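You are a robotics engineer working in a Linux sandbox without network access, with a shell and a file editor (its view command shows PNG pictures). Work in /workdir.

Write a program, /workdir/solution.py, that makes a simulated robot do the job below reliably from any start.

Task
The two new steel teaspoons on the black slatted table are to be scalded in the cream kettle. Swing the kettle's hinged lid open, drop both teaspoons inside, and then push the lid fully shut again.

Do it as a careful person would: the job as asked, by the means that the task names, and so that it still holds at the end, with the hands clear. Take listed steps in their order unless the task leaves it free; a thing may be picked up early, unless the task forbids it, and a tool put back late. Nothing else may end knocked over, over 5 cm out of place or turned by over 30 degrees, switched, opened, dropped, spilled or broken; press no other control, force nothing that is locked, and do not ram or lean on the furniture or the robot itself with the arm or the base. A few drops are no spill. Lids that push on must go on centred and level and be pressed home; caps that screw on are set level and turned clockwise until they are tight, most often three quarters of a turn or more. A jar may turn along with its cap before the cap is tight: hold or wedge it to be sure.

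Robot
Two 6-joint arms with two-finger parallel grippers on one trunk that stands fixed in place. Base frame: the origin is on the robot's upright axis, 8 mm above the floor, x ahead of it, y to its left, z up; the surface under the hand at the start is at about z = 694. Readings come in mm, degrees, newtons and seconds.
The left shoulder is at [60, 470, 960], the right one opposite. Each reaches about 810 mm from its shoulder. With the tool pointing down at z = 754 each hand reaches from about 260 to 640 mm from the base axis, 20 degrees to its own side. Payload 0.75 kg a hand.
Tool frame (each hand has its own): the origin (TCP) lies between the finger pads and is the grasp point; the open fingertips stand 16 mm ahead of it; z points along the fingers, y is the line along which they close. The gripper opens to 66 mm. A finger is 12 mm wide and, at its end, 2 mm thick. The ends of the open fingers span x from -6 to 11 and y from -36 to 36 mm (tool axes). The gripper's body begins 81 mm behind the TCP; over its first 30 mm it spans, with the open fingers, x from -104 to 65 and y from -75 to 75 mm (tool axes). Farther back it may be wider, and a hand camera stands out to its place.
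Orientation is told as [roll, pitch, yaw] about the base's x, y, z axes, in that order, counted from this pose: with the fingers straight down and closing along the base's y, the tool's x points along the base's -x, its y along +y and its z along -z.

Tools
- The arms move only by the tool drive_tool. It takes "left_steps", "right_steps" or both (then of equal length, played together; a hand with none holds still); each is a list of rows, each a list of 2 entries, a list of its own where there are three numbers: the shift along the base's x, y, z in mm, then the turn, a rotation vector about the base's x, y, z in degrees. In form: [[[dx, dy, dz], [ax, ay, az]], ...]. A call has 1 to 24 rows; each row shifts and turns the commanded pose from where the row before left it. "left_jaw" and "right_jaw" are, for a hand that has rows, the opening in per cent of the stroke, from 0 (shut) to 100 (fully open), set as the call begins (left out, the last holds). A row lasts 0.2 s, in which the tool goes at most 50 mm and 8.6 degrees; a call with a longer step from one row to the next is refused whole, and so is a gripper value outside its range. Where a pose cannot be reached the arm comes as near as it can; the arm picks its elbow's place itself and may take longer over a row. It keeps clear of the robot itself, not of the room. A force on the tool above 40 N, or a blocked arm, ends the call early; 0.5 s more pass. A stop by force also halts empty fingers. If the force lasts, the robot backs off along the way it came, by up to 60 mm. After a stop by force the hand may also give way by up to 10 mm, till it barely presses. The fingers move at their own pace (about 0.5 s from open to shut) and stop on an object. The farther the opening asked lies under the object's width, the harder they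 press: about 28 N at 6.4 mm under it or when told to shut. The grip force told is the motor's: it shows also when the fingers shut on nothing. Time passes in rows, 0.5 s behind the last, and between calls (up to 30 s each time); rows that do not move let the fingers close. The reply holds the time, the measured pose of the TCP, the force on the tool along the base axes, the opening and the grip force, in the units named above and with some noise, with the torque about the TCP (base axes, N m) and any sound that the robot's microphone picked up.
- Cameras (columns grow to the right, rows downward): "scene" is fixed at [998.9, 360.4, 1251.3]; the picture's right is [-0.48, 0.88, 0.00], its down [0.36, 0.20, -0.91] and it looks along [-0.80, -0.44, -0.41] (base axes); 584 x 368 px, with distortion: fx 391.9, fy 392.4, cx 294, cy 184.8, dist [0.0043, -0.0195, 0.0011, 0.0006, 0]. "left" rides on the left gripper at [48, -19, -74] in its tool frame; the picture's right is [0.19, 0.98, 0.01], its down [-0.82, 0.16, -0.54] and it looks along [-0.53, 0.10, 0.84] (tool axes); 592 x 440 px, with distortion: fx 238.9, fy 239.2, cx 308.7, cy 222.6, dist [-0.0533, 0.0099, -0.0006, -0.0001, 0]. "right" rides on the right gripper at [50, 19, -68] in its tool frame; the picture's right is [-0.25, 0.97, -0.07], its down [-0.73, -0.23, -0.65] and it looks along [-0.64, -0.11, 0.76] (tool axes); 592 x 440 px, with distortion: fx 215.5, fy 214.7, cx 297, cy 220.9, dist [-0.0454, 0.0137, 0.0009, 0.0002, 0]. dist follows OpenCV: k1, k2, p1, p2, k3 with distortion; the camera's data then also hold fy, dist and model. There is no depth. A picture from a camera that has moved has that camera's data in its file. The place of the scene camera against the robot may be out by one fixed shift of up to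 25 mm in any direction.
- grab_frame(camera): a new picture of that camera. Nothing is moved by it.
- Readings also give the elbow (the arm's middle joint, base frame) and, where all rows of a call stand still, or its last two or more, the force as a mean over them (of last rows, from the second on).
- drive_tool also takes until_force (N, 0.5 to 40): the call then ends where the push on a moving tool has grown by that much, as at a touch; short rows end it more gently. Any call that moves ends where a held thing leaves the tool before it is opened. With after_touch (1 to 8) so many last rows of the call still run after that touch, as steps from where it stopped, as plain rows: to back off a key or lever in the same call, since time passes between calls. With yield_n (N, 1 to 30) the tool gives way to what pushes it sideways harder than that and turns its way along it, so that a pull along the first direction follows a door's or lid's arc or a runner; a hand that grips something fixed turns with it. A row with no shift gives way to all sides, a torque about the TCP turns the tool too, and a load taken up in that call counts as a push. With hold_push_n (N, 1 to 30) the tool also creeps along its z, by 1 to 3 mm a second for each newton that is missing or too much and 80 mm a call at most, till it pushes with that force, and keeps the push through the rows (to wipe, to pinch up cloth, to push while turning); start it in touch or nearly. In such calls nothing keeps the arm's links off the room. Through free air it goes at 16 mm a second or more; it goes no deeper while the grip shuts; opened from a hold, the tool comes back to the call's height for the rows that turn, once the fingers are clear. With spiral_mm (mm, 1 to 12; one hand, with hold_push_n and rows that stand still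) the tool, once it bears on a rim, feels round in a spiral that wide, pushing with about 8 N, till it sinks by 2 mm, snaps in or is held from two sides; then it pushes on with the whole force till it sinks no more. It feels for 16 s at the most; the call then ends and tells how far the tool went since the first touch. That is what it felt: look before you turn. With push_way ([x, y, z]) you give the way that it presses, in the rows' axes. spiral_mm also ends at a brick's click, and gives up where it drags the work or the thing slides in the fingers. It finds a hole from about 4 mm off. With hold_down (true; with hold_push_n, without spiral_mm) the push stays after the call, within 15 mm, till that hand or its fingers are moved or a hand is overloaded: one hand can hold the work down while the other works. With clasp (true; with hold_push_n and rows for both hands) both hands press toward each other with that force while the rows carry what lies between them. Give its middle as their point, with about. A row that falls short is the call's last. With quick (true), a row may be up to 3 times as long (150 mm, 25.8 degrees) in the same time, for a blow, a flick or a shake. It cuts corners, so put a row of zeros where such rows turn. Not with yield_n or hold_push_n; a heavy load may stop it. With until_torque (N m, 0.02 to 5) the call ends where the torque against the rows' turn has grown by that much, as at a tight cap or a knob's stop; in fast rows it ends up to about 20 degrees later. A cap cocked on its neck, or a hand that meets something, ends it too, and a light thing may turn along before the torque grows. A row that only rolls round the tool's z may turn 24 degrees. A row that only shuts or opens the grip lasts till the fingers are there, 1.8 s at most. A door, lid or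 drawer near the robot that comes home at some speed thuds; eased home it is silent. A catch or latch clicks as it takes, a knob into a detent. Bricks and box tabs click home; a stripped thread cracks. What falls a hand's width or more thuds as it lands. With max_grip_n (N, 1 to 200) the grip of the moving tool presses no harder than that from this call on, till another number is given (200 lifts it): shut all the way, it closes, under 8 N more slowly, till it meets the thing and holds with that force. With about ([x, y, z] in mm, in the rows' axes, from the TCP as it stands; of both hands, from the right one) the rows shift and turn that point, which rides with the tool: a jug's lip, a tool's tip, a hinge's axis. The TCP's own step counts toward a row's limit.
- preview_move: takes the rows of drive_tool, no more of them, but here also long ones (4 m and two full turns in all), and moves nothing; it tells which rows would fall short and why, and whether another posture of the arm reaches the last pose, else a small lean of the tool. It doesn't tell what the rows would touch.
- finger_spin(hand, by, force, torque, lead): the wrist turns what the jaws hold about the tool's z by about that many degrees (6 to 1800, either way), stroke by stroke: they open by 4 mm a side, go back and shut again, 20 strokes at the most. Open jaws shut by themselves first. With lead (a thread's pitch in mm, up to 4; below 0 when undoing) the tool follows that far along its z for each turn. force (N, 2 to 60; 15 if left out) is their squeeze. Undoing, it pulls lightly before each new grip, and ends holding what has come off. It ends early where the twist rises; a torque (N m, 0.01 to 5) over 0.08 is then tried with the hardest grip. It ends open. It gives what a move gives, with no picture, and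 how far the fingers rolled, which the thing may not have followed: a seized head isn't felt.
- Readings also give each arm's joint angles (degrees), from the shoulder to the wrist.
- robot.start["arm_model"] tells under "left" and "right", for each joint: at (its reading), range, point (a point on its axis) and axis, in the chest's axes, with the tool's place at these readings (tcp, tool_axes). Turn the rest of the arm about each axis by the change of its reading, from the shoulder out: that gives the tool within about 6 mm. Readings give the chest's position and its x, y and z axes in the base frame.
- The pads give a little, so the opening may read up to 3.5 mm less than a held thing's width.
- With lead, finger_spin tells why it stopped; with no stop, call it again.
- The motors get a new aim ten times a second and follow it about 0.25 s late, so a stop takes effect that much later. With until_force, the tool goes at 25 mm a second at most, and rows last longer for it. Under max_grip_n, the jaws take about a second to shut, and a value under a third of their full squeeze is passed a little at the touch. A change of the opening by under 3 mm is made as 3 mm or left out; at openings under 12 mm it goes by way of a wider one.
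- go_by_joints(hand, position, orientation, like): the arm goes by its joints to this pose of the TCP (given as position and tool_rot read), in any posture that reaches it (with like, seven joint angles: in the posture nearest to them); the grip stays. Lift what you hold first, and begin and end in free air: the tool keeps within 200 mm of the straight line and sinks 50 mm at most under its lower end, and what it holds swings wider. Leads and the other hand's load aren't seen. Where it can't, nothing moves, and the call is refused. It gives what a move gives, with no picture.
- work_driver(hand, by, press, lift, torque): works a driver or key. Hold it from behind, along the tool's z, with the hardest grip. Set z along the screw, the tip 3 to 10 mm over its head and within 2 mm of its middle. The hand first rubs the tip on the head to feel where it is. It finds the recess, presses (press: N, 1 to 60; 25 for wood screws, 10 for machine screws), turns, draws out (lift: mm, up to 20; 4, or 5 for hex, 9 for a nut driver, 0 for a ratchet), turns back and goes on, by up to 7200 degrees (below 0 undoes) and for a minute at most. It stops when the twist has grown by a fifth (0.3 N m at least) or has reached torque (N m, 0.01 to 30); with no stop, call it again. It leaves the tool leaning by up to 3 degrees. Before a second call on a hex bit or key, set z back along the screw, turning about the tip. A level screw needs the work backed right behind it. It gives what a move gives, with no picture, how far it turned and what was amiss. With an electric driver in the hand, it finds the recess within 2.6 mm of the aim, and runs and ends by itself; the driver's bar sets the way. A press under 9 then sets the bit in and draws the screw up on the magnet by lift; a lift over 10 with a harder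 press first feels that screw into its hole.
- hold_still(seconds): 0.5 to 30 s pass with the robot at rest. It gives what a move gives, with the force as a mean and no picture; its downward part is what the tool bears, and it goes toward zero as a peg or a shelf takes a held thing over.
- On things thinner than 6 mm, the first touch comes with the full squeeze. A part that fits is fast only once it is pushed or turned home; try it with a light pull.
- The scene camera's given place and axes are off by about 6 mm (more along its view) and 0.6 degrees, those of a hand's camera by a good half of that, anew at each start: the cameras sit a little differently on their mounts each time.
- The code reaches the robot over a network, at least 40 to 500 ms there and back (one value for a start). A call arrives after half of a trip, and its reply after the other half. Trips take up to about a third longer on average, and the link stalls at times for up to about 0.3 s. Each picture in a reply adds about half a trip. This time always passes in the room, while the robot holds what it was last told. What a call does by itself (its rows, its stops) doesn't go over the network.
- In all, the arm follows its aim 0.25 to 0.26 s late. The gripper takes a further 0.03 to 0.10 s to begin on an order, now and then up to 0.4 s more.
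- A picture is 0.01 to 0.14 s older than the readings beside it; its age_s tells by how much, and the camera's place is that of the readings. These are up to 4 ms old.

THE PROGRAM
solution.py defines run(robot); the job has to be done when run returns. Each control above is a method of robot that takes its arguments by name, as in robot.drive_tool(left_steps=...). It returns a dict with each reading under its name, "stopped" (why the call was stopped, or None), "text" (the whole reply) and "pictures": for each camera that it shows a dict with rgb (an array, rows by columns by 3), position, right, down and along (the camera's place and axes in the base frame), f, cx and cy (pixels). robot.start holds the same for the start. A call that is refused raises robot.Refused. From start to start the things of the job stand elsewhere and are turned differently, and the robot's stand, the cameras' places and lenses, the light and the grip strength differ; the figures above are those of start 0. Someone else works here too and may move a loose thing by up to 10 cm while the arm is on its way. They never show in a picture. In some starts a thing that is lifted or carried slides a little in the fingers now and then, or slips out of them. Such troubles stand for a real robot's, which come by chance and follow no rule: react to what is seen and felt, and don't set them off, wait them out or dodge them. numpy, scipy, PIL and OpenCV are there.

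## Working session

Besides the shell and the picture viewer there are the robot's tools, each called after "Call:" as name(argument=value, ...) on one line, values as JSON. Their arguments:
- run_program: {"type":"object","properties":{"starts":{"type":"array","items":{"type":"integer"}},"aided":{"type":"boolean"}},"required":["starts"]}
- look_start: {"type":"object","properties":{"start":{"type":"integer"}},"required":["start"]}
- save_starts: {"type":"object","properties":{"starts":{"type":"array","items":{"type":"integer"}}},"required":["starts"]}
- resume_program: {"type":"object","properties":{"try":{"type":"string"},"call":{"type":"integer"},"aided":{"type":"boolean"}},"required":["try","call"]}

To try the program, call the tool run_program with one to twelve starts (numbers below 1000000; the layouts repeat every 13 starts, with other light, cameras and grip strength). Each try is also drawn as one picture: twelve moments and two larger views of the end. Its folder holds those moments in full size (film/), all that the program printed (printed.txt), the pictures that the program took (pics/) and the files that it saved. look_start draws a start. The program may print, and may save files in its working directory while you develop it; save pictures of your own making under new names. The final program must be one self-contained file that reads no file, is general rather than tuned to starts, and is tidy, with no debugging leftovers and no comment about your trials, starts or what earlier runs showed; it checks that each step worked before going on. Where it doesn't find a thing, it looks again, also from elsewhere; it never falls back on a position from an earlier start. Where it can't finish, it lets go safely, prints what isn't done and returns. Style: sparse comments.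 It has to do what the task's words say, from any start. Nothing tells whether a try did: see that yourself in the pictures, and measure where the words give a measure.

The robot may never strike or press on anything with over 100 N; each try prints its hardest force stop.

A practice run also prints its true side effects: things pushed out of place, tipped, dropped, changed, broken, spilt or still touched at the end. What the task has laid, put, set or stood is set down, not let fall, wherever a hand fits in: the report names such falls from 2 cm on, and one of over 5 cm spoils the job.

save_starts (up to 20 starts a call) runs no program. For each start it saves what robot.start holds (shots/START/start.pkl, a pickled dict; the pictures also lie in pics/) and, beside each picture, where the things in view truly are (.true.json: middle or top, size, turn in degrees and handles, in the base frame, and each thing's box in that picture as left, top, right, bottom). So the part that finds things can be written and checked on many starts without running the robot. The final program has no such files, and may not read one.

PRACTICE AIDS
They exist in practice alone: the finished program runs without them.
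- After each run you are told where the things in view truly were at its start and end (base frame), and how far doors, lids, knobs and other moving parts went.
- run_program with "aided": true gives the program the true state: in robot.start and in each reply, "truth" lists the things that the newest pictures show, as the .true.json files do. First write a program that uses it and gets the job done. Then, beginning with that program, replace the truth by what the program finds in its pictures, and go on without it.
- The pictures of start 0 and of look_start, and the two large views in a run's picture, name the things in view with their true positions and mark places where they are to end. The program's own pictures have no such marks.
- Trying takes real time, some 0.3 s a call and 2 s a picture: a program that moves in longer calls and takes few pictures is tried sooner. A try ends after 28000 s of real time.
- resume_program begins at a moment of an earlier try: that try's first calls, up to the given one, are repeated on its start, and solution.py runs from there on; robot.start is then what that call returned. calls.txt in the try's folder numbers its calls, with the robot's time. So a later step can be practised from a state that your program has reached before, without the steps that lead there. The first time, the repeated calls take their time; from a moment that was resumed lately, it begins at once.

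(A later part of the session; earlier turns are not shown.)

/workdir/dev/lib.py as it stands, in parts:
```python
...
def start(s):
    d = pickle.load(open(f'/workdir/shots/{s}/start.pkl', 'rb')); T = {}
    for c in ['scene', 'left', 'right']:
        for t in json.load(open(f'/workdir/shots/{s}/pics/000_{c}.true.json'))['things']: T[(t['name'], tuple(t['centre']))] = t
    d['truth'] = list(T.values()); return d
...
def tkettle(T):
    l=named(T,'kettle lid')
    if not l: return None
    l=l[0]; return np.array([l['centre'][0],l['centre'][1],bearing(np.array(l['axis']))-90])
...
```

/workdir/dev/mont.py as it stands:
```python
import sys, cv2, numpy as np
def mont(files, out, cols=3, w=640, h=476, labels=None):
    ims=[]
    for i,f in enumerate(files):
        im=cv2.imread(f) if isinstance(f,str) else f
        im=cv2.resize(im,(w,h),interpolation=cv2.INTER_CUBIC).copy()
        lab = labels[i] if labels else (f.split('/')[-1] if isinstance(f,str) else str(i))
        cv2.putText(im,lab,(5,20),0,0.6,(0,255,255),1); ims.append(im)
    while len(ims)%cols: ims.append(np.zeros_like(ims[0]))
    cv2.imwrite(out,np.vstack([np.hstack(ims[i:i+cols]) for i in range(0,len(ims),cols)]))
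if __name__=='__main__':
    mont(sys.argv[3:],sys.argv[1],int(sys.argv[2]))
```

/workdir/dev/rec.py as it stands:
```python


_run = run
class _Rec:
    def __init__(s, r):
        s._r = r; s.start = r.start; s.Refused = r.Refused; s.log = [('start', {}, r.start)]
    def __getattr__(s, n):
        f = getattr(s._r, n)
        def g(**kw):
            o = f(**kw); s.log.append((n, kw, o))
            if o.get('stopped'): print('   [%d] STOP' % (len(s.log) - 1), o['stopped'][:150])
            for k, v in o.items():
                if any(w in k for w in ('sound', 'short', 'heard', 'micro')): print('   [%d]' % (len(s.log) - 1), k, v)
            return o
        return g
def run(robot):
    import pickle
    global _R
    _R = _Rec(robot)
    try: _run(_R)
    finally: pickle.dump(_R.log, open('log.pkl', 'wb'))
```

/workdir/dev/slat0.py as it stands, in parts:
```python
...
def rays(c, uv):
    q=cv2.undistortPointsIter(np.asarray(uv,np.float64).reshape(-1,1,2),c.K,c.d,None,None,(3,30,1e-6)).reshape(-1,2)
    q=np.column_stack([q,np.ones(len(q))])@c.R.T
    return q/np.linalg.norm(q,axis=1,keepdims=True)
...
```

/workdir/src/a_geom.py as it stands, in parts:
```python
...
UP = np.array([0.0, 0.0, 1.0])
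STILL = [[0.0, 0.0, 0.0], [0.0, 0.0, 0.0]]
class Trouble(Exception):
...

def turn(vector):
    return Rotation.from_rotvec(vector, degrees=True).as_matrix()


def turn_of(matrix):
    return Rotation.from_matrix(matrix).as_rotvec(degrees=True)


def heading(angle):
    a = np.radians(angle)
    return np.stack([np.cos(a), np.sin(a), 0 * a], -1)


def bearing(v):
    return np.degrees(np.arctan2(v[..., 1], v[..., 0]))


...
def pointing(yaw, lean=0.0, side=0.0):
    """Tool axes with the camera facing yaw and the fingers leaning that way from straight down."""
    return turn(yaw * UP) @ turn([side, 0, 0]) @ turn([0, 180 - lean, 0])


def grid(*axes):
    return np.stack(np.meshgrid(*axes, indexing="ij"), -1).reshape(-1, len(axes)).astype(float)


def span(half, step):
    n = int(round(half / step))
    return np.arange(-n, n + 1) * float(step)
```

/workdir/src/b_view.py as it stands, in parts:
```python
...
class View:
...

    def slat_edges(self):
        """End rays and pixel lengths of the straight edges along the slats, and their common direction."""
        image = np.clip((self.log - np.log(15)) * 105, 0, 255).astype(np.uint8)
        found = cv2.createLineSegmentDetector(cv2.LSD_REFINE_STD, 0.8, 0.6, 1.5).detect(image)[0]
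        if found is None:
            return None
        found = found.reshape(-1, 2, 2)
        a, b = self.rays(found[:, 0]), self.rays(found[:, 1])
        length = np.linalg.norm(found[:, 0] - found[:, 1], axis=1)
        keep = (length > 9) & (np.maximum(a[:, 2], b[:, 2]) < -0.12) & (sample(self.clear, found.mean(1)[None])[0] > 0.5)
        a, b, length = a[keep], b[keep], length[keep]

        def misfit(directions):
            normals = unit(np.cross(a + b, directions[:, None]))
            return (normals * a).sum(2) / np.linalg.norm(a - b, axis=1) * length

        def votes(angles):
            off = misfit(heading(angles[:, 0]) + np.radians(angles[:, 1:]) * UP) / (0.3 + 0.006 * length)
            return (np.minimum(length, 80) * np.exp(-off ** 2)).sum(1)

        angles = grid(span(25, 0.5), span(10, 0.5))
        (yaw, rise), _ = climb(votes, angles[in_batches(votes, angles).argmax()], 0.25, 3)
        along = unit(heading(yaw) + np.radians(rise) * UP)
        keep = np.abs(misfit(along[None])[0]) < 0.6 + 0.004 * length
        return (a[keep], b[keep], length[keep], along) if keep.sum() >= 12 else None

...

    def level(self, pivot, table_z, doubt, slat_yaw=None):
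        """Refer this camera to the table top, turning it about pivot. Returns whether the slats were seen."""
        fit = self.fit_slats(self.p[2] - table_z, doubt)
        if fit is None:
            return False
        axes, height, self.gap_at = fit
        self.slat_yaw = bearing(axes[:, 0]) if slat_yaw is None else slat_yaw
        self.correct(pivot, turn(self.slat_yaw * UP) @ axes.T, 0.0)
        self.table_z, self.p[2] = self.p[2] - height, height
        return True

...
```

View /workdir/dev/m1.png

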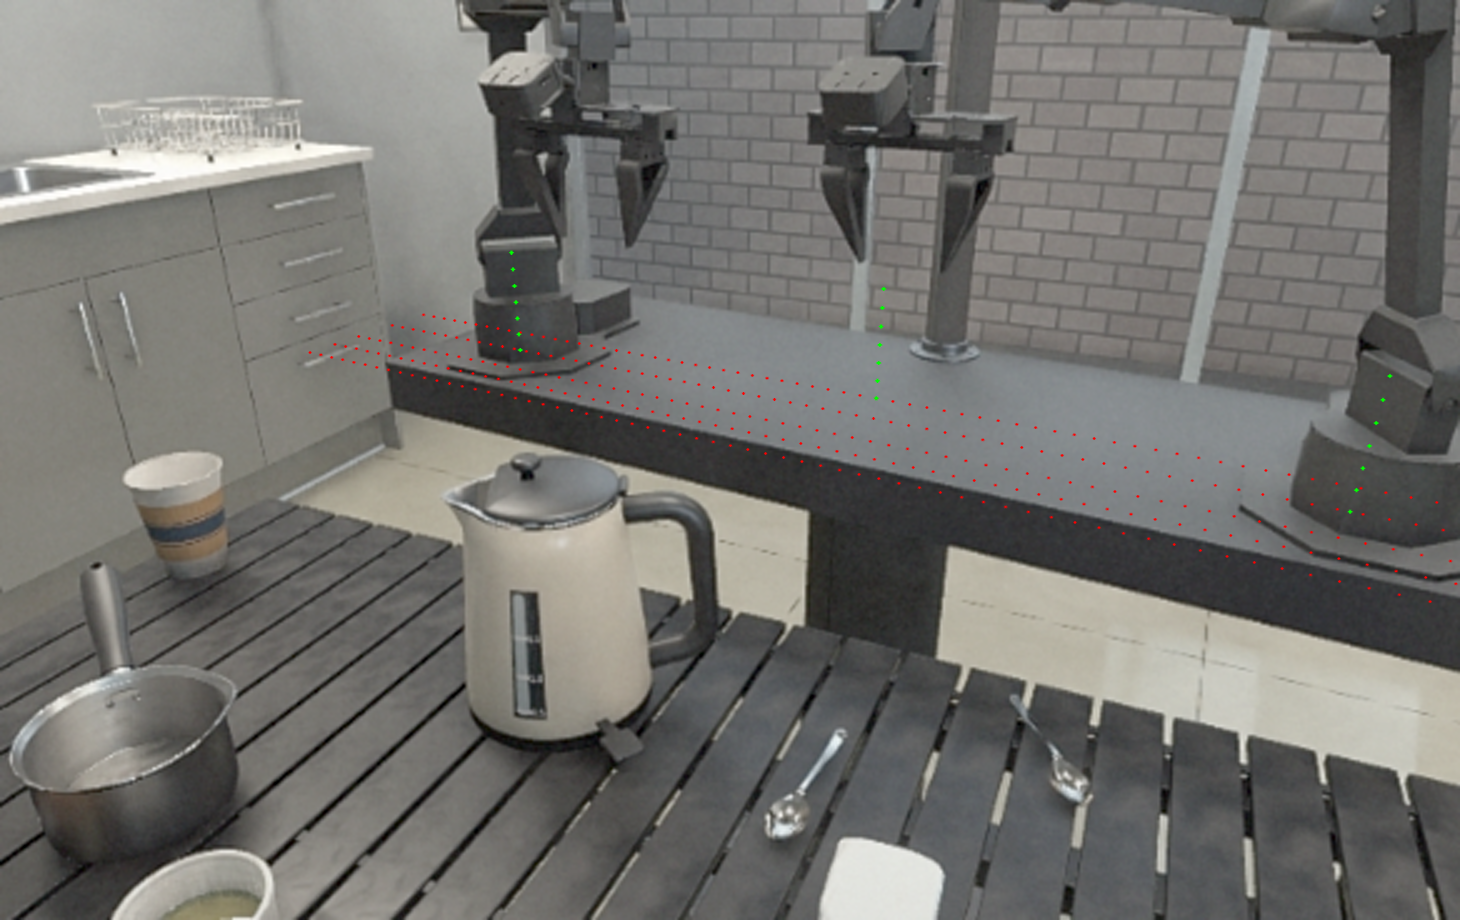

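```bash
cd /workdir && python - <<'E'
s=open('src/a_geom.py').read()
s=s.replace('''def turn(vector):
    return Rotation.from_rotvec(vector, degrees=True).as_matrix()
''','''def length(v):
    return np.linalg.norm(v, axis=-1)


def turn(vector):
    return Rotation.from_rotvec(vector, degrees=True).as_matrix()


def about(axis, angle):
    """Turns about x, y or z by any array of angles."""
    vectors = np.multiply.outer(np.ravel(angle), np.eye(3)["xyz".index(axis)])
    return turn(vectors).reshape(np.shape(angle) + (3, 3))


def inverse(R):
    return np.swapaxes(R, -1, -2)
''')
s=s.replace('''    return turn(yaw * UP) @ turn([side, 0, 0]) @ turn([0, 180 - lean, 0])
''','''    return about("z", yaw) @ about("x", side) @ about("y", 180 - lean)


def from_segment(points, a, b):
    along = np.subtract(b, a)
    share = np.clip((points - a) @ along / (along @ along), 0, 1)
    return length(points - a - share[..., None] * along)
''')
open('src/a_geom.py','w').write(s)
s=open('src/b_view.py').read()
import re
a=s.index('    def slat_edges'); b=s.index('    def level')
s=s[:a]+re.sub(r'\blength\b','size',s[a:b]).replace('np.linalg.norm(found[:, 0] - found[:, 1], axis=1)','length(found[:, 0] - found[:, 1])').replace('np.linalg.norm(a - b, axis=1)','length(a - b)')+s[b:]
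open('src/b_view.py','w').write(s)
E
cat > src/c_kettle.py <<'E'


# The kettle, in its own axes: x from its middle toward the handle

HINGE = np.array([60.4, 0.0, 199.0])
KNOB = np.array([-14.1, 0.0, 222.0])
RIM = 197.0
LID_STOP = 82.0


class Kettle:
    def __init__(self, x, y, yaw, lid=0.0):
        self.p, self.yaw, self.lid = np.array([x, y, 0.0]), yaw, lid
        self.R = about("z", yaw)

    def lid_axes(self, angle):
        return self.R @ about("y", angle)

    def on_lid(self, point, angle):
        return self.p + self.R @ HINGE + self.lid_axes(angle) @ (point - HINGE)

    def from_body(self, points):
        q = (points - self.p) @ self.R
        radius, z = length(q[..., :2]), q[..., 2]
        wall = from_segment(np.stack([radius, z], -1), [78, 0], [55, RIM - 3]) - 4
        switch = heading(-62.0)
        return np.minimum.reduce([
            np.where((radius < 70) & (z < 80), -1, wall),
            from_segment(q, [-60, 0, 180], [-70, 0, 184]) - 15,
            from_segment(q, [66, 0, 178], [112, 0, 174]) - 13,
            from_segment(q, [118, 0, 170], [125, 0, 45]) - 14,
            from_segment(q, 80 * switch + 22 * UP, 108 * switch + 22 * UP) - 18])

    def from_lid(self, points, angle):
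        q = ((points - self.p) @ self.R - HINGE) @ about("y", angle) + HINGE
        beside = np.maximum(np.maximum(length(q[..., :2]) - 53, -40 - q[..., 0]), 0)
        return np.minimum(np.hypot(beside, q[..., 2] - 203) - 7, length(q - KNOB) - 11)

    def distance(self, points):
        return np.minimum(self.from_body(points), self.from_lid(points, self.lid))
E
cat > src/e_arm.py <<'E'


# Arms

STROKE = 66.0
FINGERTIP = np.array([3.5, 0.0, 16.0])
PLATFORM_FRONT, PLATFORM_TOP, PLATFORM_BOTTOM = 200.0, 840.0, 760.0
CLUTTER_HEIGHT = 50.0
CRANK = 11.23
LIMITS = np.array([[-125, -60, 42, -125, 12, -170], [125, 66, 160, 125, 122, 170]])
# How far a joint's aim has to lead it before friction lets it move.
SLACK = np.array([0.2, 0.75, 0.5, 0.0, 0.15, 0.0])
# Balls (x, y, z, radius in tool axes) that enclose one finger and the rest of the hand.
FINGER_BALLS = np.array([[3.5, 2, 11, 5], [2, 5, -2, 9], [1, 8, -17, 14], [0, 13, -36, 21], [0, 16, -62, 27]])
HAND_BALLS = np.array([[0, 48, -92, 27], [0, -48, -92, 27], [0, 0, -105, 36], [0, 0, -150, 38], [0, 0, -195, 38],
                       [-50, 0, -105, 26], [-82, 0, -102, 29], [45, 0, -86, 28]])


class Arm:
    def __init__(self, rig, name):
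        self.rig, self.name = rig, name
        model = rig.robot.start["arm_model"][name]
        points = np.array(model["point"])
        self.shoulder = points[1] + rig.reply["chest position"]
        self.side = np.sign(self.shoulder[1])
        self.upper, self.fore, self.hand = length(np.diff([*points[1::2], model["tcp"]], axis=0))
        self.table_z, self.skew = rig.table_z, np.eye(3)
        self.lead = np.zeros(6)
        self.mount_error = None
        self.load = np.zeros((0, 4))

    def read(self, key):
        return np.array(self.rig.reply[f"{self.name}_{key}"], float)

    @property
    def p(self):
        return self.read("position") - self.table_z * UP

    @property
    def R(self):
        return self.skew @ Rotation.from_euler("xyz", self.read("tool_rot"), degrees=True).as_matrix() @ pointing(0)

    @property
    def q(self):
        return self.joints(self.p, self.R)

    @property
    def opening(self):
        return float(self.read("gripper_width"))

    def joints(self, p, R):
        R = self.skew.T @ R
        wrist = p + self.table_z * UP - self.hand * R[..., 2] - self.shoulder
        reach = length(wrist)
        bend = np.arccos(np.clip((reach ** 2 - self.upper ** 2 - self.fore ** 2) / (2 * self.upper * self.fore), -1, 1))
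        lift = np.arccos(wrist[..., 2] / reach) - np.angle(self.upper + self.fore * np.exp(1j * bend))
        waist, shoulder, elbow = bearing(wrist), np.degrees(lift) - CRANK, np.degrees(bend) + CRANK
        W = inverse(about("z", waist) @ about("y", shoulder + elbow)) @ R
        pitch = np.degrees(np.arccos(np.clip(W[..., 2, 2], -1, 1)))
        return np.stack([waist, shoulder, elbow, bearing(W[..., 2]), pitch, bearing(W[..., 2, :] * [-1, 1, 1])], -1)

    def links(self, q):
        """Elbow, wrist, TCP and tool axes at these joint angles."""
        waist = about("z", q[..., 0])
        fore = waist @ about("y", q[..., 1] + q[..., 2])
        R = fore @ about("z", q[..., 3]) @ about("y", q[..., 4]) @ about("z", q[..., 5])
        elbow = self.shoulder - self.table_z * UP + self.upper * (waist @ about("y", q[..., 1] + CRANK))[..., 2]
        wrist = elbow + self.fore * fore[..., 2]
        return elbow, wrist, wrist + self.hand * R[..., 2], self.skew @ R

    def ease(self, p, R):
        """Degrees to the nearest joint limit; negative where the pose is out of reach."""
        q = self.joints(p, R)
        return np.minimum(q - LIMITS[0], LIMITS[1] - q).min(-1)

    def balls(self, q, opening=None, load=()):
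        """Middles and radii of balls round the forearm and hand, and the fingers if their opening is given."""
        elbow, wrist, p, R = self.links(q)
        parts = [HAND_BALLS, np.reshape(load, (-1, 4))]
        if opening is not None:
            parts += [(FINGER_BALLS + [0, opening / 2, 0, 0]) * [1, side, 1, 1] for side in (1, -1)]
        parts = np.vstack(parts)
        fore = wrist[..., None, :] + np.linspace(0.2, 0.8, 4)[:, None] * (elbow - wrist)[..., None, :]
        return np.concatenate([fore, p[..., None, :] + parts[:, :3] @ inverse(R)], -2), np.r_[[38] * 4, parts[:, 3]]

    def clearance(self, q, obstacle, opening=None, load=()):
        middles, radii = self.balls(q, opening, load)
        z = middles[..., 2] + self.table_z
        platform = np.hypot(np.maximum(middles[..., 0] - PLATFORM_FRONT, 0), z - np.clip(z, PLATFORM_BOTTOM, PLATFORM_TOP))
        return (np.minimum(obstacle(middles), platform) - radii).min(-1)

    def call(self, rows, **options):
        self.rig.reply = self.rig.robot.drive_tool(**{f"{self.name}_steps": rows}, **options)
        if self.rig.reply["stopped"]:
            raise Trouble(f"the {self.name} arm stopped: {self.rig.reply['stopped']}")

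    def grip(self, opening, **options):
        self.call([STILL] * 4, **{f"{self.name}_jaw": 100 * opening / STROKE}, **options)

    def divided(self, path, pace):
        """Joint waypoints at most pace mm and 7 degrees of the tool apart."""
        points = [path[0]]
        for a, b in zip(path, path[1:]):
            p, R = self.links(np.linspace(a, b, 9))[2:]
            steps = 8 * max(length(np.diff(p, axis=0)).max() / pace, length(turn_of(R[1:] @ inverse(R[:-1]))).max() / 7)
            points += list(np.linspace(a, b, int(steps) + 2)[1:])
        return np.array(points)

    def drive(self, path, pace):
        path = self.divided([self.q, *path], pace)
        leads = [self.lead]
        for step in np.diff(path, axis=0):
            leads.append(np.clip(leads[-1] + 4 * step, -SLACK, SLACK))
        p, R = self.links(path + leads)[2:]
        rows = []
        for shift, spin in zip(np.diff(p, axis=0), turn_of(R[1:] @ inverse(R[:-1])) @ self.skew):
            n = int(max(length(shift) / 48, length(spin) / 8.4)) + 1
            rows += [[(shift / n).tolist(), (spin / n).tolist()]] * n
        rows.append(STILL)
        self.lead = np.zeros(6)
        for i in range(0, len(rows), 24):
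            self.call(rows[i:i + 24])
        self.lead = np.clip(leads[-1] + path[-1] - self.q, -SLACK, SLACK)

    def line(self, p, R=None, pace=20.0):
        R = self.R if R is None else R
        shares = np.linspace(0, 1, int(length(p - self.p) / 18) + 2)[1:, None]
        self.drive(self.joints(self.p + shares * (p - self.p), turn(shares * turn_of(R @ self.R.T)) @ self.R), pace)

    def settle(self, p, R, within=1.5, pace=20.0):
        for _ in range(5):
            if length(p - self.p) < within and length(turn_of(R @ self.R.T)) < within + 0.5:
                break
            self.line(p, R, pace)

    def travel(self, p, R, pace=36.0):
        """Go to a pose through free air, raising and drawing in the arm as far as the way needs it."""
        def obstacle(points):
            return np.minimum(self.rig.from_kettle(points), points[..., 2] - CLUTTER_HEIGHT)

        ends = np.array([self.q, self.joints(p, R)])
        wanted = min(25, *self.clearance(ends, obstacle, self.opening, self.load) - 2)
        detours = grid([0, 8, 16, 28, 42], [0, 15, 30], [0, 8, 16, 28, 42], [0, 15, 30])
        for detour in detours[np.argsort(detours.sum(1), kind="stable")]:
            vias = ends + detour.reshape(2, 2) @ [[0, -1, 0, 0, 1, 0], [0, -1, 1, 0, 0, 0]]
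            path = [np.clip(via, *LIMITS) for via, end in zip(vias, ends) if (via != end).any()] + [ends[1]]
            if self.clearance(self.divided([ends[0], *path], 12), obstacle, self.opening, self.load).min() >= wanted:
                return self.drive(path, pace)
        raise Trouble(f"no free way for the {self.name} arm")
E
cat > src/f_plan.py <<'E'


# Choosing poses

KNOB_IN_TOOL = np.array([3.5, 0.0, 10.0])
LID_OPEN = 79.0


def shortfall(value, wanted):
    """A cost that starts below the wanted margin and forbids a negative one."""
    return np.where(value < 0, np.inf, (np.maximum(wanted - value, 0) / wanted) ** 2)


def knob_pose(kettle, hold, angle):
    """The tool on the knob. A hold is its turn on the knob and its lean against the shut and the open lid."""
    twist, lean_shut, lean_open = np.transpose(hold)
    R = kettle.lid_axes(angle) @ pointing(twist, lean_shut + (lean_open - lean_shut) * angle / LID_OPEN)
    return kettle.on_lid(KNOB, angle) - R @ KNOB_IN_TOOL, R


def plan_lid(arm, kettle):
    holds = grid(np.arange(-180, 180, 15), span(60, 10), span(70, 10))
    cost = np.sin(np.radians(holds[:, 0])) ** 2 * (0.2 + np.abs(holds[:, 2] - holds[:, 1]) / 150)
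    cost += 0.6 * (holds[:, 1] / 60) ** 2 + 0.5 * (holds[:, 2] / 70) ** 4
    for angle, back in ((0, 0), (0, 50), (20, 0), (40, 0), (60, 0), (LID_OPEN, 0), (LID_OPEN, 30)):
        p, R = knob_pose(kettle, holds, angle)
        p = p - back * R[..., 2]
        room = arm.clearance(arm.joints(p, R), Kettle(*kettle.p[:2], kettle.yaw, angle).distance)
        cost += shortfall(arm.ease(p, R), 15) + shortfall(room - 10, 20)
    return cost.min(), holds[cost.argmin()]
E
cat > dev/t11.py <<'E'
from lib import *
import time
class O: pass
d=start(0); rig=O(); rig.robot=O(); rig.robot.start=d; rig.reply=d; rig.table_z=702
L,R=Arm(rig,'left'),Arm(rig,'right')
print(L.q,L.links(L.q)[2],L.p)
for s in range(13):
    k=tkettle(start(s)['truth']); t=time.time()
    print(s,k,*[(round(c,2),h) for dx in (0,70) for a in (R,L) for c,h in [plan_lid(a,Kettle(k[0]+dx,k[1],k[2]))]],round(time.time()-t,1))
E
cd dev && python t11.py | sed 's/np.float64//g; s/array//g'
```

```text
[-60.08  13.95  69.4   -0.01  97.23 -60.08] [272.4 100.7 369.7] [272.4 100.7 369.7]
0 [ 456.   -113.   -236.78] ((0.26), ([-30.,  10.,  50.])) ((0.72), ([-180.,   50.,  -30.])) ((0.37), ([-60.,  20.,  40.])) ((inf), ([-180.,  -60.,  -70.])) 0.8
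1 [ 367.   -168.     31.46] ((1.2), ([-120.,  -20.,  -70.])) ((0.8), ([-90.,  50.,  50.])) ((inf), ([-180.,  -60.,  -70.])) ((2.89), ([-75.,  60.,  70.])) 0.8
2 [ 501.   -285.     74.85] ((0.52), ([-60.,  10.,  50.])) ((inf), ([-180.,  -60.,  -70.])) ((0.78), ([-75.,  20.,  60.])) ((inf), ([-180.,  -60.,  -70.])) 0.8
3 [ 485.   -35.  -103.9] ((0.15), ([-180.,   30.,    0.])) ((inf), ([-180.,  -60.,  -70.])) ((0.3), ([-15., -40.,   0.])) ((inf), ([-180.,  -60.,  -70.])) 0.7
4 [ 496.   -257.   -262.52] ((0.26), ([150., -10., -40.])) ((inf), ([-180.,  -60.,  -70.])) ((0.38), ([-45.,  10.,  50.])) ((inf), ([-180.,  -60.,  -70.])) 0.7
5 [488. -12. -90.] ((0.19), ([-15., -30., -10.])) ((inf), ([-180.,  -60.,  -70.])) ((0.51), ([-30., -40., -10.])) ((inf), ([-180.,  -60.,  -70.])) 0.8
6 [ 437.   -203.    -13.34] ((0.47), ([30.,  0., 60.])) ((inf), ([-180.,  -60.,  -70.])) ((1.01), ([45., 10., 70.])) ((inf), ([-180.,  -60.,  -70.])) 0.8
7 [ 401.    -64.   -199.89] ((0.03), ([ 15., -10., -10.])) ((0.23), ([-15., -30.,   0.])) ((0.12), ([-150.,   20.,   20.])) ((0.44), ([-15., -40.,   0.])) 0.7
8 [ 544.    -94.   -118.11] ((0.15), ([-180.,   30.,  -10.])) ((inf), ([-180.,  -60.,  -70.])) ((0.33), ([-15., -40.,   0.])) ((inf), ([-180.,  -60.,  -70.])) 0.8
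9 [ 354.   -170.    -17.53] ((0.17), ([15.,  0., 50.])) ((inf), ([-180.,  -60.,  -70.])) ((0.38), ([45., 10., 50.])) ((inf), ([-180.,  -60.,  -70.])) 0.7
10 [ 450.   -201.     82.52] ((0.55), ([-45.,  10.,  60.])) ((inf), ([-180.,  -60.,  -70.])) ((0.78), ([-75.,  20.,  60.])) ((inf), ([-180.,  -60.,  -70.])) 0.8
11 [ 418.   -245.   -176.57] ((0.0), ([-180.,    0.,  -10.])) ((inf), ([-180.,  -60.,  -70.])) ((0.0), ([-180.,    0.,  -10.])) ((inf), ([-180.,  -60.,  -70.])) 0.9
12 [ 409.   -189.    -89.43] ((0.0), ([0., 0., 0.])) ((inf), ([-180.,  -60.,  -70.])) ((0.0), ([0., 0., 0.])) ((inf), ([-180.,  -60.,  -70.])) 0.8
```

```bash
cd /workdir && cat > dev/x1.py <<'E'

np.set_printoptions(suppress=True,linewidth=220,precision=1)
class Rig:
    def __init__(s,robot):
        s.robot=robot; s.reply=robot.start
        s.table_z=[t for t in robot.start['truth'] if t['name']=='kettle'][0]['foot_top_z'][0]
        s.see(robot.start)
    def from_kettle(s,P): return s.kettle.distance(P)
    def see(s,o=None):
        o=o or s.robot.grab_frame(camera='scene'); s.T=o['truth']
        l=[t for t in s.T if t['name']=='kettle lid'][0]; yaw=bearing(np.array(l['axis']))-90
        c=np.array(l['pivot'])-HINGE[0]*heading(yaw); s.kettle=Kettle(c[0],c[1],yaw,l['now'])
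        print('   truth',l['pivot'],round(yaw,1),l['now'],l['handles'])
def run(robot):
    rig=Rig(robot); L,a=Arm(rig,'left'),Arm(rig,'right')
    for b in (L,a): b.travel(np.array([330,540*b.side,420.]),pointing(75*b.side,20))
    rig.see(); c,h=plan_lid(a,rig.kettle); print(c,h)
    def rep(tag,p): print(tag,'err',a.p-p,'F',a.read('wrist_force'),'w',a.opening,a.read('finger_force'))
    p,R=knob_pose(rig.kettle,h,0); a.travel(p-50*R[:,2],R); a.grip(45); rig.see(); k=rig.kettle; p,R=knob_pose(k,h,0)
    a.settle(p-25*R[:,2],R,3); a.settle(p,R); rep('at',p); robot.grab_frame(camera='right')
    a.grip(0); rep('grip',p)
    for ang in (5,10,20,30,40):
        p,R=knob_pose(k,h,ang); a.line(p,R,5); rep(ang,p)
        if ang in(10,40): rig.see()
    a.grip(45); robot.hold_still(seconds=2); rig.see()
    if abs(rig.kettle.lid-40)>6:
        for ang in (30,15,0): a.line(*knob_pose(k,h,ang))
        a.settle(*knob_pose(k,h,0)); a.grip(0)
        for ang in (10,20,30,40): a.line(*knob_pose(k,h,ang),5)
    a.grip(0)
    for ang in (50,60,70,79):
        p,R=knob_pose(k,h,ang); a.line(p,R,5); rep(ang,p)
    rig.see(); robot.grab_frame(camera='right'); a.grip(45); robot.hold_still(seconds=10); rig.see()
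    a.line(p-30*R[:,2],R); robot.grab_frame(camera='right')
    a.settle(p,R); a.grip(0)
    for ang in (70,60,50,40,30,20,10):
        p,R=knob_pose(k,h,ang); a.line(p,R,5); rep(ang,p)
    rig.see(); a.grip(45); rig.see()
    p,R=knob_pose(k,h,0)
    for d in (6,2,-1,-4,-7,-10,-13):
        a.line(p+d*UP,R,5); rep(d,p)
    rig.see(); a.line(p+60*UP,R); rig.see()
E
cat > dev/mk.sh <<'E'
#!/bin/bash
cd /workdir; cat src/*.py "$@" dev/rec.py > solution.py; python -m py_compile solution.py
E
chmod +x dev/mk.sh; dev/mk.sh dev/x1.py
```

```text
(no output)
```

Call:
run_program(starts=[12,0,6], aided=true)

```text
start 12: the program ran to its end; ended at 101 s after 67 calls; force stops 0; side effects: none; picture: runs/006_start12/film.png
truly, at the start (base frame, mm): kettle lid middle [409.0, -189.0, 903.0], turned to -0.0 degrees (shut 0.0, open 82.0); teaspoon middle [392.0, 54.0, 712.0], turned -32.0 degrees; kettle middle [409.0, -217.0, 802.0], turned -89.0 degrees; teaspoon middle [353.0, 176.0, 712.0], turned 26.0 degrees; kettle switch middle [313.0, -242.0, 726.0], turned to -0.0 degrees (shut 0.0, open 14.0); paper cup middle [375.0, -591.0, 761.0], turned -105.0 degrees; burnt milk pan middle [605.0, -540.0, 754.0], turned -43.0 degrees
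truly, at the end (base frame, mm): kettle lid middle [416.0, -151.0, 903.0], turned to -0.0 degrees (shut 0.0, open 82.0); teaspoon middle [392.0, 54.0, 712.0], turned -32.0 degrees; kettle middle [408.0, -178.0, 802.0], turned -105.0 degrees; teaspoon middle [353.0, 176.0, 712.0], turned 26.0 degrees; kettle switch middle [309.0, -176.0, 726.0], turned to 0.0 degrees (shut 0.0, open 14.0); oil dish middle [681.0, -260.0, 727.0], turned -75.0 degrees; sauce ladle sleeve middle [635.0, 104.0, 711.0]; burnt milk pan middle [605.0, -540.0, 754.0], turned -43.0 degrees
truly, parts that move: kettle lid turns from 0 (shut) to 82 (open) degrees: -0 at the start, -0 to 0.1 on the way, -0 at the end; kettle switch turns from 0 (shut) to 14 (open) degrees: -0 at the start, -0 to -0 on the way, 0 at the end
   truth [409.0, -247.0, 903.0] -89.4 -0.0 [[408.0, -173.0, 927.0]]
   truth [409.0, -247.0, 903.0] -89.4 -0.0 [[408.0, -173.0, 927.0]]
0.0 [0. 0. 0.]
   truth [409.0, -247.0, 903.0] -89.4 -0.0 [[408.0, -173.0, 927.0]]
at err [-0.5  0.  -1.4] F [-5.4 -4.7 -7.3] w 45.1 0.2
grip err [-0.2  0.1 -1.2] F [6.1 5.4 0.5] w 22.7 33.0
5 err [ 0.3 -0.7 -6.2] F [15.9 14.4  0.3] w 22.7 32.5
10 err [-0.2 -3.7 -9.8] F [17.7 12.5 -5.1] w 22.7 33.0
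   truth [409.0, -255.0, 904.0] -88.9 0.1 [[408.0, -181.0, 930.0]]
20 err [-0.7 -2.  -6. ] F [19.6 11.4 -9. ] w 22.7 33.4
30 err [-1.2 -2.1 -2.1] F [18.9  9.6 -8.4] w 22.7 33.2
40 err [-1.  -2.1 -2. ] F [18.3  6.6 -9.5] w 22.7 33.0
   truth [407.0, -270.0, 924.0] -90.0 0.1 [[407.0, -206.0, 968.0]]
   truth [401.0, -207.0, 903.0] -105.2 -0.0 [[420.0, -135.0, 927.0]]
50 err [ 0.5 -1.   1.2] F [11.7  3.8 -0.2] w 0.0 26.1
60 err [ 0.3 -2.   2. ] F [2.5 1.8 4.6] w 0.0 25.6
70 err [-1.3 -2.2 -0.1] F [2.5 1.5 4.9] w 0.0 25.8
79 err [-2.3 -2.5 -1.3] F [3.1 1.3 3.7] w 0.0 25.9
   truth [401.0, -207.0, 903.0] -105.2 -0.0 [[420.0, -135.0, 927.0]]
   truth [401.0, -207.0, 903.0] -105.2 -0.0 [[420.0, -135.0, 927.0]]
70 err [ 1.  -0.3 -1.8] F [-2.1 -1.1 -8.9] w 0.0 24.2
60 err [ 0.9  0.1 -0.2] F [-1.  -2.2 -9.4] w 0.0 24.4
50 err [ 1.8 -1.1 -0. ] F [-0.2 -2.3 -7.5] w 0.0 23.8
40 err [0.8 2.6 3.4] F [-1.6 -2.2 -7.1] w 0.0 24.4
30 err [0.3 1.  4.9] F [-13.4  -6.1  -3.9] w 0.0 23.0
20 err [0.3 0.5 1.4] F [-12.4  -8.7  -3.4] w 0.0 24.0
10 err [0.4 2.3 0.9] F [-13.2  -9.9  -4.7] w 0.0 23.6
   truth [401.0, -207.0, 903.0] -105.2 -0.0 [[420.0, -135.0, 927.0]]
   truth [401.0, -207.0, 903.0] -105.2 -0.0 [[420.0, -135.0, 927.0]]
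6 err [1.8 2.7 6.5] F [-12.9 -12.5  -3.8] w 44.8 0.0
2 err [1.7 1.9 5.7] F [8.4 7.4 3.6] w 44.8 0.0
-1 err [-0.4  0.1 -4.3] F [10.8  9.7  2.7] w 44.8 0.1
-4 err [-0.2 -0.4 -4.4] F [-6.6 -4.5 -5.1] w 44.8 0.0
-7 err [ 1.5 -0.1 -6. ] F [2.8 2.8 6.6] w 44.8 0.0
-10 err [ 0.8 -0.7 -9.9] F [ 9.5  6.4 15.6] w 44.3 0.1
-13 err [  0.9  -0.6 -10.1] F [ 7.2  3.  18.8] w 44.3 0.1
   truth [401.0, -207.0, 903.0] -105.2 -0.0 [[420.0, -135.0, 927.0]]
   truth [401.0, -207.0, 903.0] -105.2 -0.0 [[420.0, -135.0, 927.0]]

start 0: the program ran to its end; ended at 106 s after 72 calls; force stops 0; side effects: none; picture: runs/006_start0/film.png
truly, at the start (base frame, mm): kettle lid middle [456.0, -113.0, 893.0], turned to -0.0 degrees (shut 0.0, open 82.0); teaspoon middle [457.0, 121.0, 701.0], turned 3.0 degrees; kettle middle [441.0, -90.0, 792.0], turned 123.0 degrees; teaspoon middle [329.0, 269.0, 701.0], turned 35.0 degrees; kettle switch middle [509.0, -17.0, 716.0], turned to -0.0 degrees (shut 0.0, open 14.0)
truly, at the end (base frame, mm): kettle lid middle [480.0, -135.0, 893.0], turned to -0.0 degrees (shut 0.0, open 82.0); teaspoon middle [457.0, 121.0, 701.0], turned 3.0 degrees; kettle middle [464.0, -112.0, 792.0], turned 127.0 degrees; teaspoon middle [329.0, 269.0, 701.0], turned 35.0 degrees; kettle switch middle [527.0, -35.0, 716.0], turned to 0.0 degrees (shut 0.0, open 14.0); burnt milk pan middle [674.0, -377.0, 743.0], turned -118.0 degrees; oil dish middle [778.0, -144.0, 717.0], turned -140.0 degrees
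truly, parts that move: kettle lid turns from 0 (shut) to 82 (open) degrees: -0 at the start, -0 to 0.1 on the way, -0 at the end; kettle switch turns from 0 (shut) to 14 (open) degrees: -0 at the start, -0 to -0 on the way, 0 at the end
   truth [425.0, -65.0, 893.0] -236.8 -0.0 [[466.0, -127.0, 916.0]]
   truth [425.0, -65.0, 893.0] -236.8 -0.0 [[466.0, -127.0, 916.0]]
0.26348743579064277 [-30.  10.  50.]
   truth [425.0, -65.0, 893.0] -236.8 -0.0 [[466.0, -127.0, 916.0]]
at err [-0.3 -0.3 -0.3] F [-16.2 -11.9  -4.6] w 45.1 0.1
grip err [-0.2 -0.6 -0.4] F [-8.  -5.1 -0.2] w 22.8 27.9
5 err [-0.2 -2.9 -6.6] F [20.5 12.9  2.4] w 22.3 26.9
10 err [-3.6  1.3 -9.7] F [16.7 13.4 -3.5] w 22.3 26.4
   truth [419.0, -59.0, 893.0] -236.0 0.1 [[460.0, -120.0, 920.0]]
20 err [ -3.2   2.5 -13.1] F [17.7 15.7 -9.2] w 22.3 26.4
30 err [ -3.2   2.  -18.7] F [ 12.3  11.2 -22. ] w 22.3 26.5
40 err [ 1.8  7.9 -8.8] F [ 17.6  20.1 -24.1] w 22.3 26.8
   truth [412.0, -39.0, 906.0] -231.9 0.1 [[450.0, -90.0, 950.0]]
   truth [443.0, -85.0, 893.0] -231.5 -0.0 [[490.0, -143.0, 916.0]]
50 err [-1.1  1.8  6. ] F [-10.6 -15.8  -5.1] w 0.0 22.2
60 err [-0.6  2.   4.2] F [-10.4 -16.7  -4. ] w 0.0 21.8
70 err [-0.3  0.8  1. ] F [ -9.3 -19.4  -5.2] w 0.0 21.7
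79 err [0.1 1.6 0.7] F [ -9.2 -20.8  -3.5] w 0.0 21.4
   truth [444.0, -86.0, 893.0] -231.9 -0.0 [[490.0, -144.0, 916.0]]
   truth [444.0, -86.0, 893.0] -231.9 -0.0 [[490.0, -144.0, 916.0]]
70 err [ 0.3 -1.4 -4.3] F [12.1 23.2  2.3] w 0.0 21.5
60 err [-0.5 -1.9 -3.3] F [10.1 17.4  0.4] w 0.0 20.5
50 err [-0.6  0.8  0.4] F [11.6 17.4  1.4] w 0.0 20.5
40 err [ 0.2 -1.   1.5] F [11.3 15.   0.5] w 0.0 21.0
30 err [-1.5 -1.9 -1.3] F [2.2 4.2 2.1] w 0.0 21.2
20 err [-0.5 -0.9  4.2] F [-16.4 -14.7  -4.9] w 0.0 20.4
10 err [ 0.3 -0.6  1.8] F [-5.  -2.5  2.3] w 0.0 20.8
   truth [444.0, -86.0, 893.0] -231.9 -0.0 [[490.0, -144.0, 916.0]]
   truth [444.0, -86.0, 893.0] -231.9 -0.0 [[490.0, -144.0, 916.0]]
6 err [-0.1 -0.4  6.8] F [-17.8 -12.4  -4. ] w 45.1 0.0
2 err [ 0.7 -0.4  3.5] F [3.6 3.9 5.9] w 45.1 0.0
-1 err [-1.7  0.6 -4.1] F [-1.6  0.8  3. ] w 45.1 0.4
-4 err [-1.9  0.7 -5.3] F [-16.6 -12.4  -3. ] w 45.1 0.0
-7 err [-1.   0.9 -7.1] F [11.1 11.9 10.1] w 44.7 0.1
-10 err [-0.8  1.  -7.3] F [-4.7  0.1  9.5] w 44.5 0.0
-13 err [-0.6  1.1 -7.5] F [-9.2 -2.5 11.6] w 44.5 0.0
   truth [444.0, -86.0, 893.0] -231.9 -0.0 [[490.0, -144.0, 916.0]]
   truth [446.0, -88.0, 893.0] -233.1 -0.0 [[491.0, -148.0, 916.0]]

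start 6: the program crashed; ended at 26 s after 18 calls; force stops 0; side effects: none; picture: runs/006_start6/film.png
truly, at the start (base frame, mm): kettle lid middle [437.0, -203.0, 910.0], turned to -0.0 degrees (shut 0.0, open 82.0); teaspoon middle [435.0, -49.0, 718.0], turned -26.0 degrees; kettle middle [465.0, -210.0, 809.0], turned -13.0 degrees; teaspoon middle [437.0, 118.0, 718.0], turned -42.0 degrees; kettle switch middle [465.0, -310.0, 733.0], turned to -0.0 degrees (shut 0.0, open 14.0)
truly, at the end (base frame, mm): kettle lid middle [401.0, -188.0, 910.0], turned to -0.0 degrees (shut 0.0, open 82.0); teaspoon middle [435.0, -49.0, 718.0], turned -26.0 degrees; kettle middle [427.0, -198.0, 809.0], turned -20.0 degrees; teaspoon middle [437.0, 118.0, 718.0], turned -42.0 degrees; kettle switch middle [416.0, -297.0, 733.0], turned to 0.0 degrees (shut 0.0, open 14.0); sauce ladle sleeve middle [696.0, 39.0, 718.0]; burnt milk pan middle [671.0, -535.0, 760.0], turned -95.0 degrees
truly, parts that move: kettle lid turns from 0 (shut) to 82 (open) degrees: -0 at the start, -0 to 0.1 on the way, -0 at the end; kettle switch turns from 0 (shut) to 14 (open) degrees: -0 at the start, -0 to -0 on the way, 0 at the end
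   truth [494.0, -217.0, 910.0] -13.3 -0.0 [[421.0, -200.0, 933.0]]
   truth [494.0, -217.0, 910.0] -13.3 -0.0 [[421.0, -200.0, 933.0]]
0.49858645459852974 [30.  0. 60.]
   truth [494.0, -217.0, 910.0] -13.3 -0.0 [[421.0, -200.0, 933.0]]
at err [ 0.   0.1 -2.8] F [ 7.7  5.  -4.4] w 45.0 0.0
grip err [ 0.2 -0.4 -2.4] F [14.4 10.  -0.2] w 22.8 24.5
5 err [ 0.5 -2.2 -5.5] F [  1.7   1.3 -11.3] w 22.8 25.0
10 err [-1.1  1.2 -5. ] F [ -0.9   0.3 -17.7] w 22.8 24.5
   truth [493.0, -217.0, 910.0] -14.5 0.1 [[425.0, -200.0, 943.0]]
   [18] STOP stopped in row 5 (right hand): the held thing left the tool; the commanded pose is now the measured one
Traceback (most recent call last):
  File "solution.py", line 552, in run
    try: _run(_R)
         ~~~~^^^^
  File "solution.py", line 513, in run
    p,R=knob_pose(k,h,ang); a.line(p,R,5); rep(ang,p)
                            ~~~~~~^^^^^^^
  File "solution.py", line 439, in line
    self.drive(self.joints(self.p + shares * (p - self.p), turn(shares * turn_of(R @ self.R.T)) @ self.R), pace)
    ~~~~~~~~~~^^^^^^^^^^^^^^^^^^^^^^^^^^^^^^^^^^^^^^^^^^^^^^^^^^^^^^^^^^^^^^^^^^^^^^^^^^^^^^^^^^^^^^^^^^^^^^^^^^
  File "solution.py", line 433, in drive
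    self.call(rows[i:i + 24])
    ~~~~~~~~~^^^^^^^^^^^^^^^^
  File "solution.py", line 406, in call
    raise Trouble(f"the {self.name} arm stopped: {self.rig.reply['stopped']}")
<run_path>.Trouble: the right arm stopped: stopped in row 5 (right hand): the held thing left the tool; the commanded pose is now the measured one
```

View /workdir/runs/006_start12/film.png

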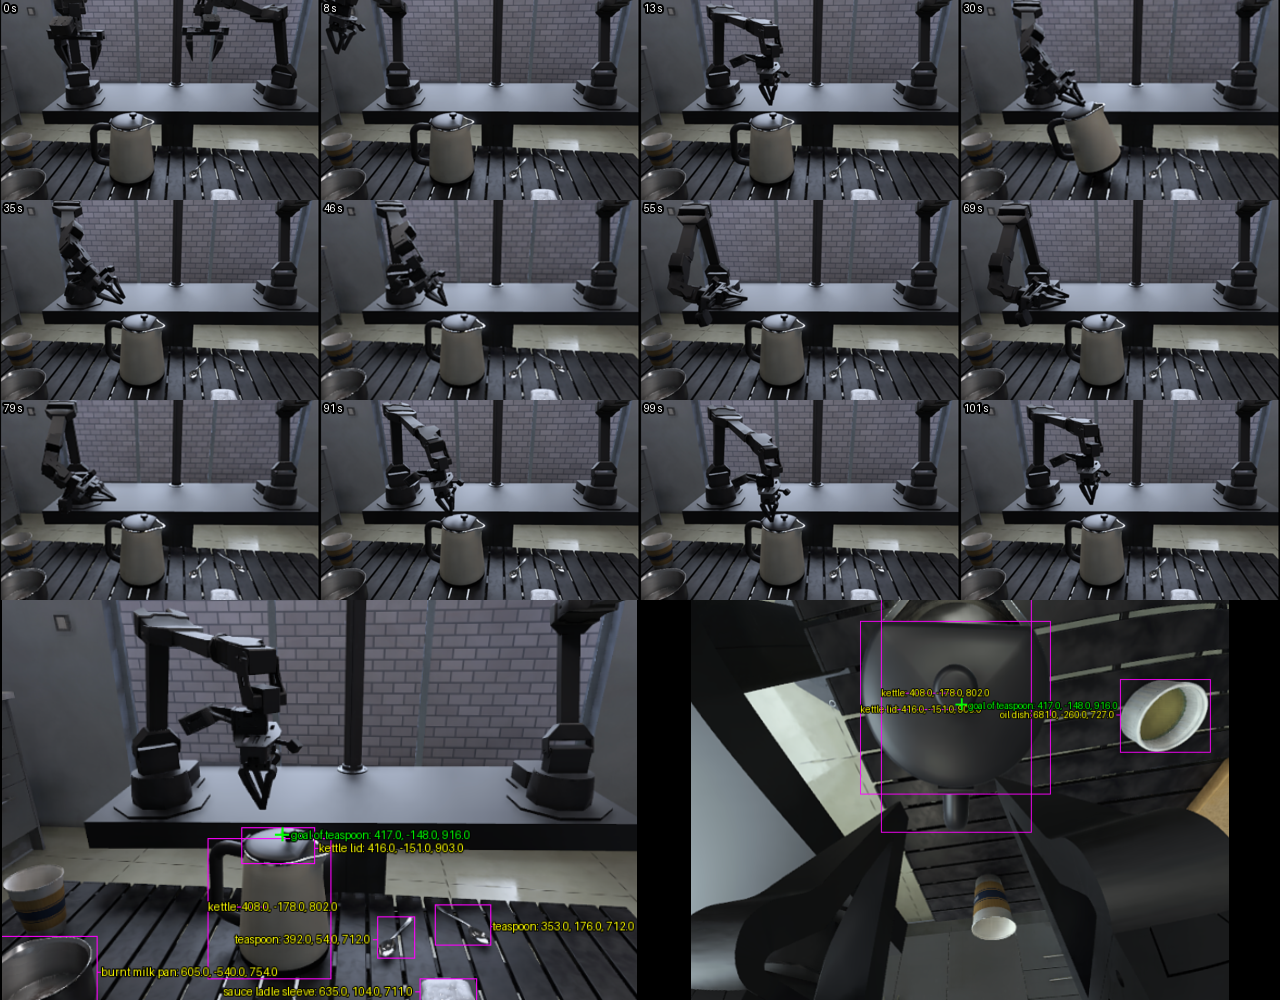

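```bash
cd /workdir && ls runs/006_start12/pics runs/002_start0/pics | tr '\n' ' '; cd dev; python -c "
from lib import *
log=pickle.load(open('/workdir/runs/006_start12/log.pkl','rb'))
for i in (14,15,19,21,22): print(i,log[i][0],log[i][2]['text'][:900],'\n')
"
```

```text
runs/002_start0/pics: 000_left.json 000_left.png 000_right.json 000_right.png 000_scene.json 000_scene.png 002_left.json 002_left.png 008_right.json 008_right.png 010_right.json 010_right.png 012_right.json 012_right.png 013_scene.json 013_scene.png 015_right.json 015_right.png 016_scene.json 016_scene.png 020_right.json 020_right.png 021_scene.json 021_scene.png 023_right.json 023_right.png 026_right.json 026_right.png 027_scene.json 027_scene.png 029_right.json 029_right.png 030_scene.json 030_scene.png 033_left.json 033_left.png 036_left.json 036_left.png 038_left.json 038_left.png 039_scene.json 039_scene.png 041_left.json 041_left.png 043_left.json 043_left.png 047_left.json 047_left.png 049_left.json 049_left.png 051_left.json 051_left.png 052_scene.json 052_scene.png 054_left.json 054_left.png 056_left.json 056_left.png 061_left.json 061_left.png  runs/006_start12/pics: 000_left.json 000_left.png 000_right.json 000_right.png 000_scene.json 000_scene.png 004_scene.json 004_scene.png 008_scene.json 008_scene.png 015_right.json 015_right.png 019_scene.json 019_scene.png 024_scene.json 024_scene.png 027_scene.json 027_scene.png 044_scene.json 044_scene.png 045_right.json 045_right.png 049_scene.json 049_scene.png 051_right.json 051_right.png 066_scene.json 066_scene.png 068_scene.json 068_scene.png 077_scene.json 077_scene.png 079_scene.json 079_scene.png 14 drive_tool time_s: 22.7
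left_position: [328.6, 541.2, 1126.8]
left_tool_rot: [0.1, -20.1, 74.5]
left_wrist_force: [10.6, -1.7, 7.8]
left_wrist_torque: [-0.16, 0.36, 0.12]
left_gripper_width: 65.9
left_finger_force: 0.1
left_joint angles: [-1.2, -19.7, 0.0, 99.7, -19.2, 93.8, 70.9]
left_elbow: [14.9, 468.9, 1263.0]
right_position: [408.6, -179.8, 935.9]
right_tool_rot: [-0.6, 4.3, -89.7]
right_wrist_force: [15.9, 14.4, 0.3]
right_wrist_torque: [-0.32, 0.01, 0.08]
right_gripper_width: 22.7
right_finger_force: 32.5
right_joint angles: [38.1, 19.9, 0.0, 86.8, 4.0, 71.0, 126.5]
right_elbow: [184.9, -372.1, 1222.1]
right joints allow a turn about the tool's z of: [40.0, -300.0]
chest position: [0.0, 0.0, 959.8]
chest axes: [[1.0, 0.0, 0.0], [0.0, 1.0, 0.0], [0.0, 0.0, 1.0]] 

15 drive_tool time_s: 24.2
left_position: [328.6, 541.2, 1126.8]
left_tool_rot: [0.1, -20.1, 74.5]
left_wrist_force: [10.8, -1.5, 7.1]
left_wrist_torque: [-0.11, 0.41, 0.09]
left_gripper_width: 65.9
left_finger_force: 0.1
left_joint angles: [-1.2, -19.7, 0.0, 99.7, -19.2, 93.8, 70.9]
left_elbow: [14.9, 468.9, 1263.0]
right_position: [408.2, -186.5, 938.0]
right_tool_rot: [-0.9, 9.0, -89.6]
right_wrist_force: [17.7, 12.5, -5.1]
right_wrist_torque: [-0.34, 0.0, 0.11]
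right_gripper_width: 22.7
right_finger_force: 33.0
right_joint angles: [35.7, 17.6, 0.0, 90.4, 8.6, 67.7, 122.2]
right_elbow: [180.1, -384.0, 1227.9]
right joints allow a turn about the tool's z of: [50.0, -290.0]
chest position: [0.1, 0.0, 959.8]
chest axes: [[1.0, 0.0, -0.0001], [0.0, 1.0, 0.0001], [0.0001, -0.0001, 1.0]] 

19 drive_tool time_s: 29.9
left_position: [328.6, 541.3, 1126.8]
left_tool_rot: [0.1, -20.1, 74.5]
left_wrist_force: [11.1, -2.0, 7.8]
left_wrist_torque: [-0.14, 0.35, 0.14]
left_gripper_width: 65.9
left_finger_force: 0.0
left_joint angles: [-1.2, -19.7, 0.0, 99.7, -19.2, 93.8, 70.9]
left_elbow: [14.9, 468.9, 1263.0]
right_position: [407.7, -215.9, 971.9]
right_tool_rot: [-0.6, 39.9, -90.4]
right_wrist_force: [18.3, 6.6, -9.5]
right_wrist_torque: [-0.28, 0.22, 0.25]
right_gripper_width: 22.7
right_finger_force: 33.0
right_joint angles: [19.9, 7.5, 0.0, 107.1, 44.9, 59.2, 88.2]
right_elbow: [151.9, -436.8, 1250.1]
right joints allow a turn about the tool's z of: [80.0, -260.0]
chest position: [0.1, -0.1, 959.8]
chest axes: [[1.0, 0.0, -0.0001], [0.0, 1.0, 0.0001], [0.0001, -0.0001, 1.0]] 

21 drive_tool time_s: 31.9
left_position: [328.6, 541.3, 1126.8]
left_tool_rot: [0.1, -20.1, 74.5]
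left_wrist_force: [10.9, -0.5, 7.1]
left_mean force: [10.92, -1.18, 7.65]
left_wrist_torque: [-0.1, 0.41, 0.12]
left_gripper_width: 65.9
left_finger_force: 0.2
left_joint angles: [-1.2, -19.7, 0.0, 99.7, -19.2, 93.8, 70.9]
left_elbow: [14.9, 468.9, 1263.0]
right_position: [407.8, -214.4, 983.2]
right_tool_rot: [0.6, 41.3, -90.0]
right_wrist_force: [7.0, 2.3, -4.0]
right_mean force: [8.81, 3.34, -4.59]
right_wrist_torque: [-0.13, 0.16, 0.21]
right_gripper_width: 44.8
right_finger_force: 0.1
right_joint angles: [19.7, 6.2, 0.0, 107.1, 46.0, 59.3, 88.0]
right_elbow: [146.1, -439.0, 1251.9]
right joints allow a turn about the tool's z of: [80.0, -260.0]
chest position: [0.0, 0.0, 959.8]
chest axes: [[1.0, 0.0, 0.0], [0.0, 1.0, 0.0], [0.0, 0.0, 1.0]] 

22 hold_still time_s: 34.6
left_position: [328.6, 541.3, 1126.8]
left_tool_rot: [0.1, -20.1, 74.5]
left_wrist_force: [10.7, -1.0, 7.0]
left_mean force: [10.87, -1.29, 7.76]
left_wrist_torque: [-0.17, 0.38, 0.11]
left_gripper_width: 65.9
left_finger_force: 0.1
left_joint angles: [-1.2, -19.7, 0.0, 99.7, -19.2, 93.8, 70.9]
left_elbow: [14.9, 468.9, 1263.0]
right_position: [407.8, -214.4, 983.3]
right_tool_rot: [0.6, 41.3, -90.0]
right_wrist_force: [7.2, 2.6, -4.6]
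right_mean force: [7.26, 2.43, -3.69]
right_wrist_torque: [-0.08, 0.15, 0.2]
right_gripper_width: 44.8
right_finger_force: 0.1
right_joint angles: [19.7, 6.2, 0.0, 107.1, 46.0, 59.3, 88.0]
right_elbow: [146.1, -439.0, 1251.9]
chest position: [0.0, 0.0, 959.8]
chest axes: [[1.0, 0.0, 0.0], [0.0, 1.0, 0.0], [0.0, 0.0, 1.0]] 
```

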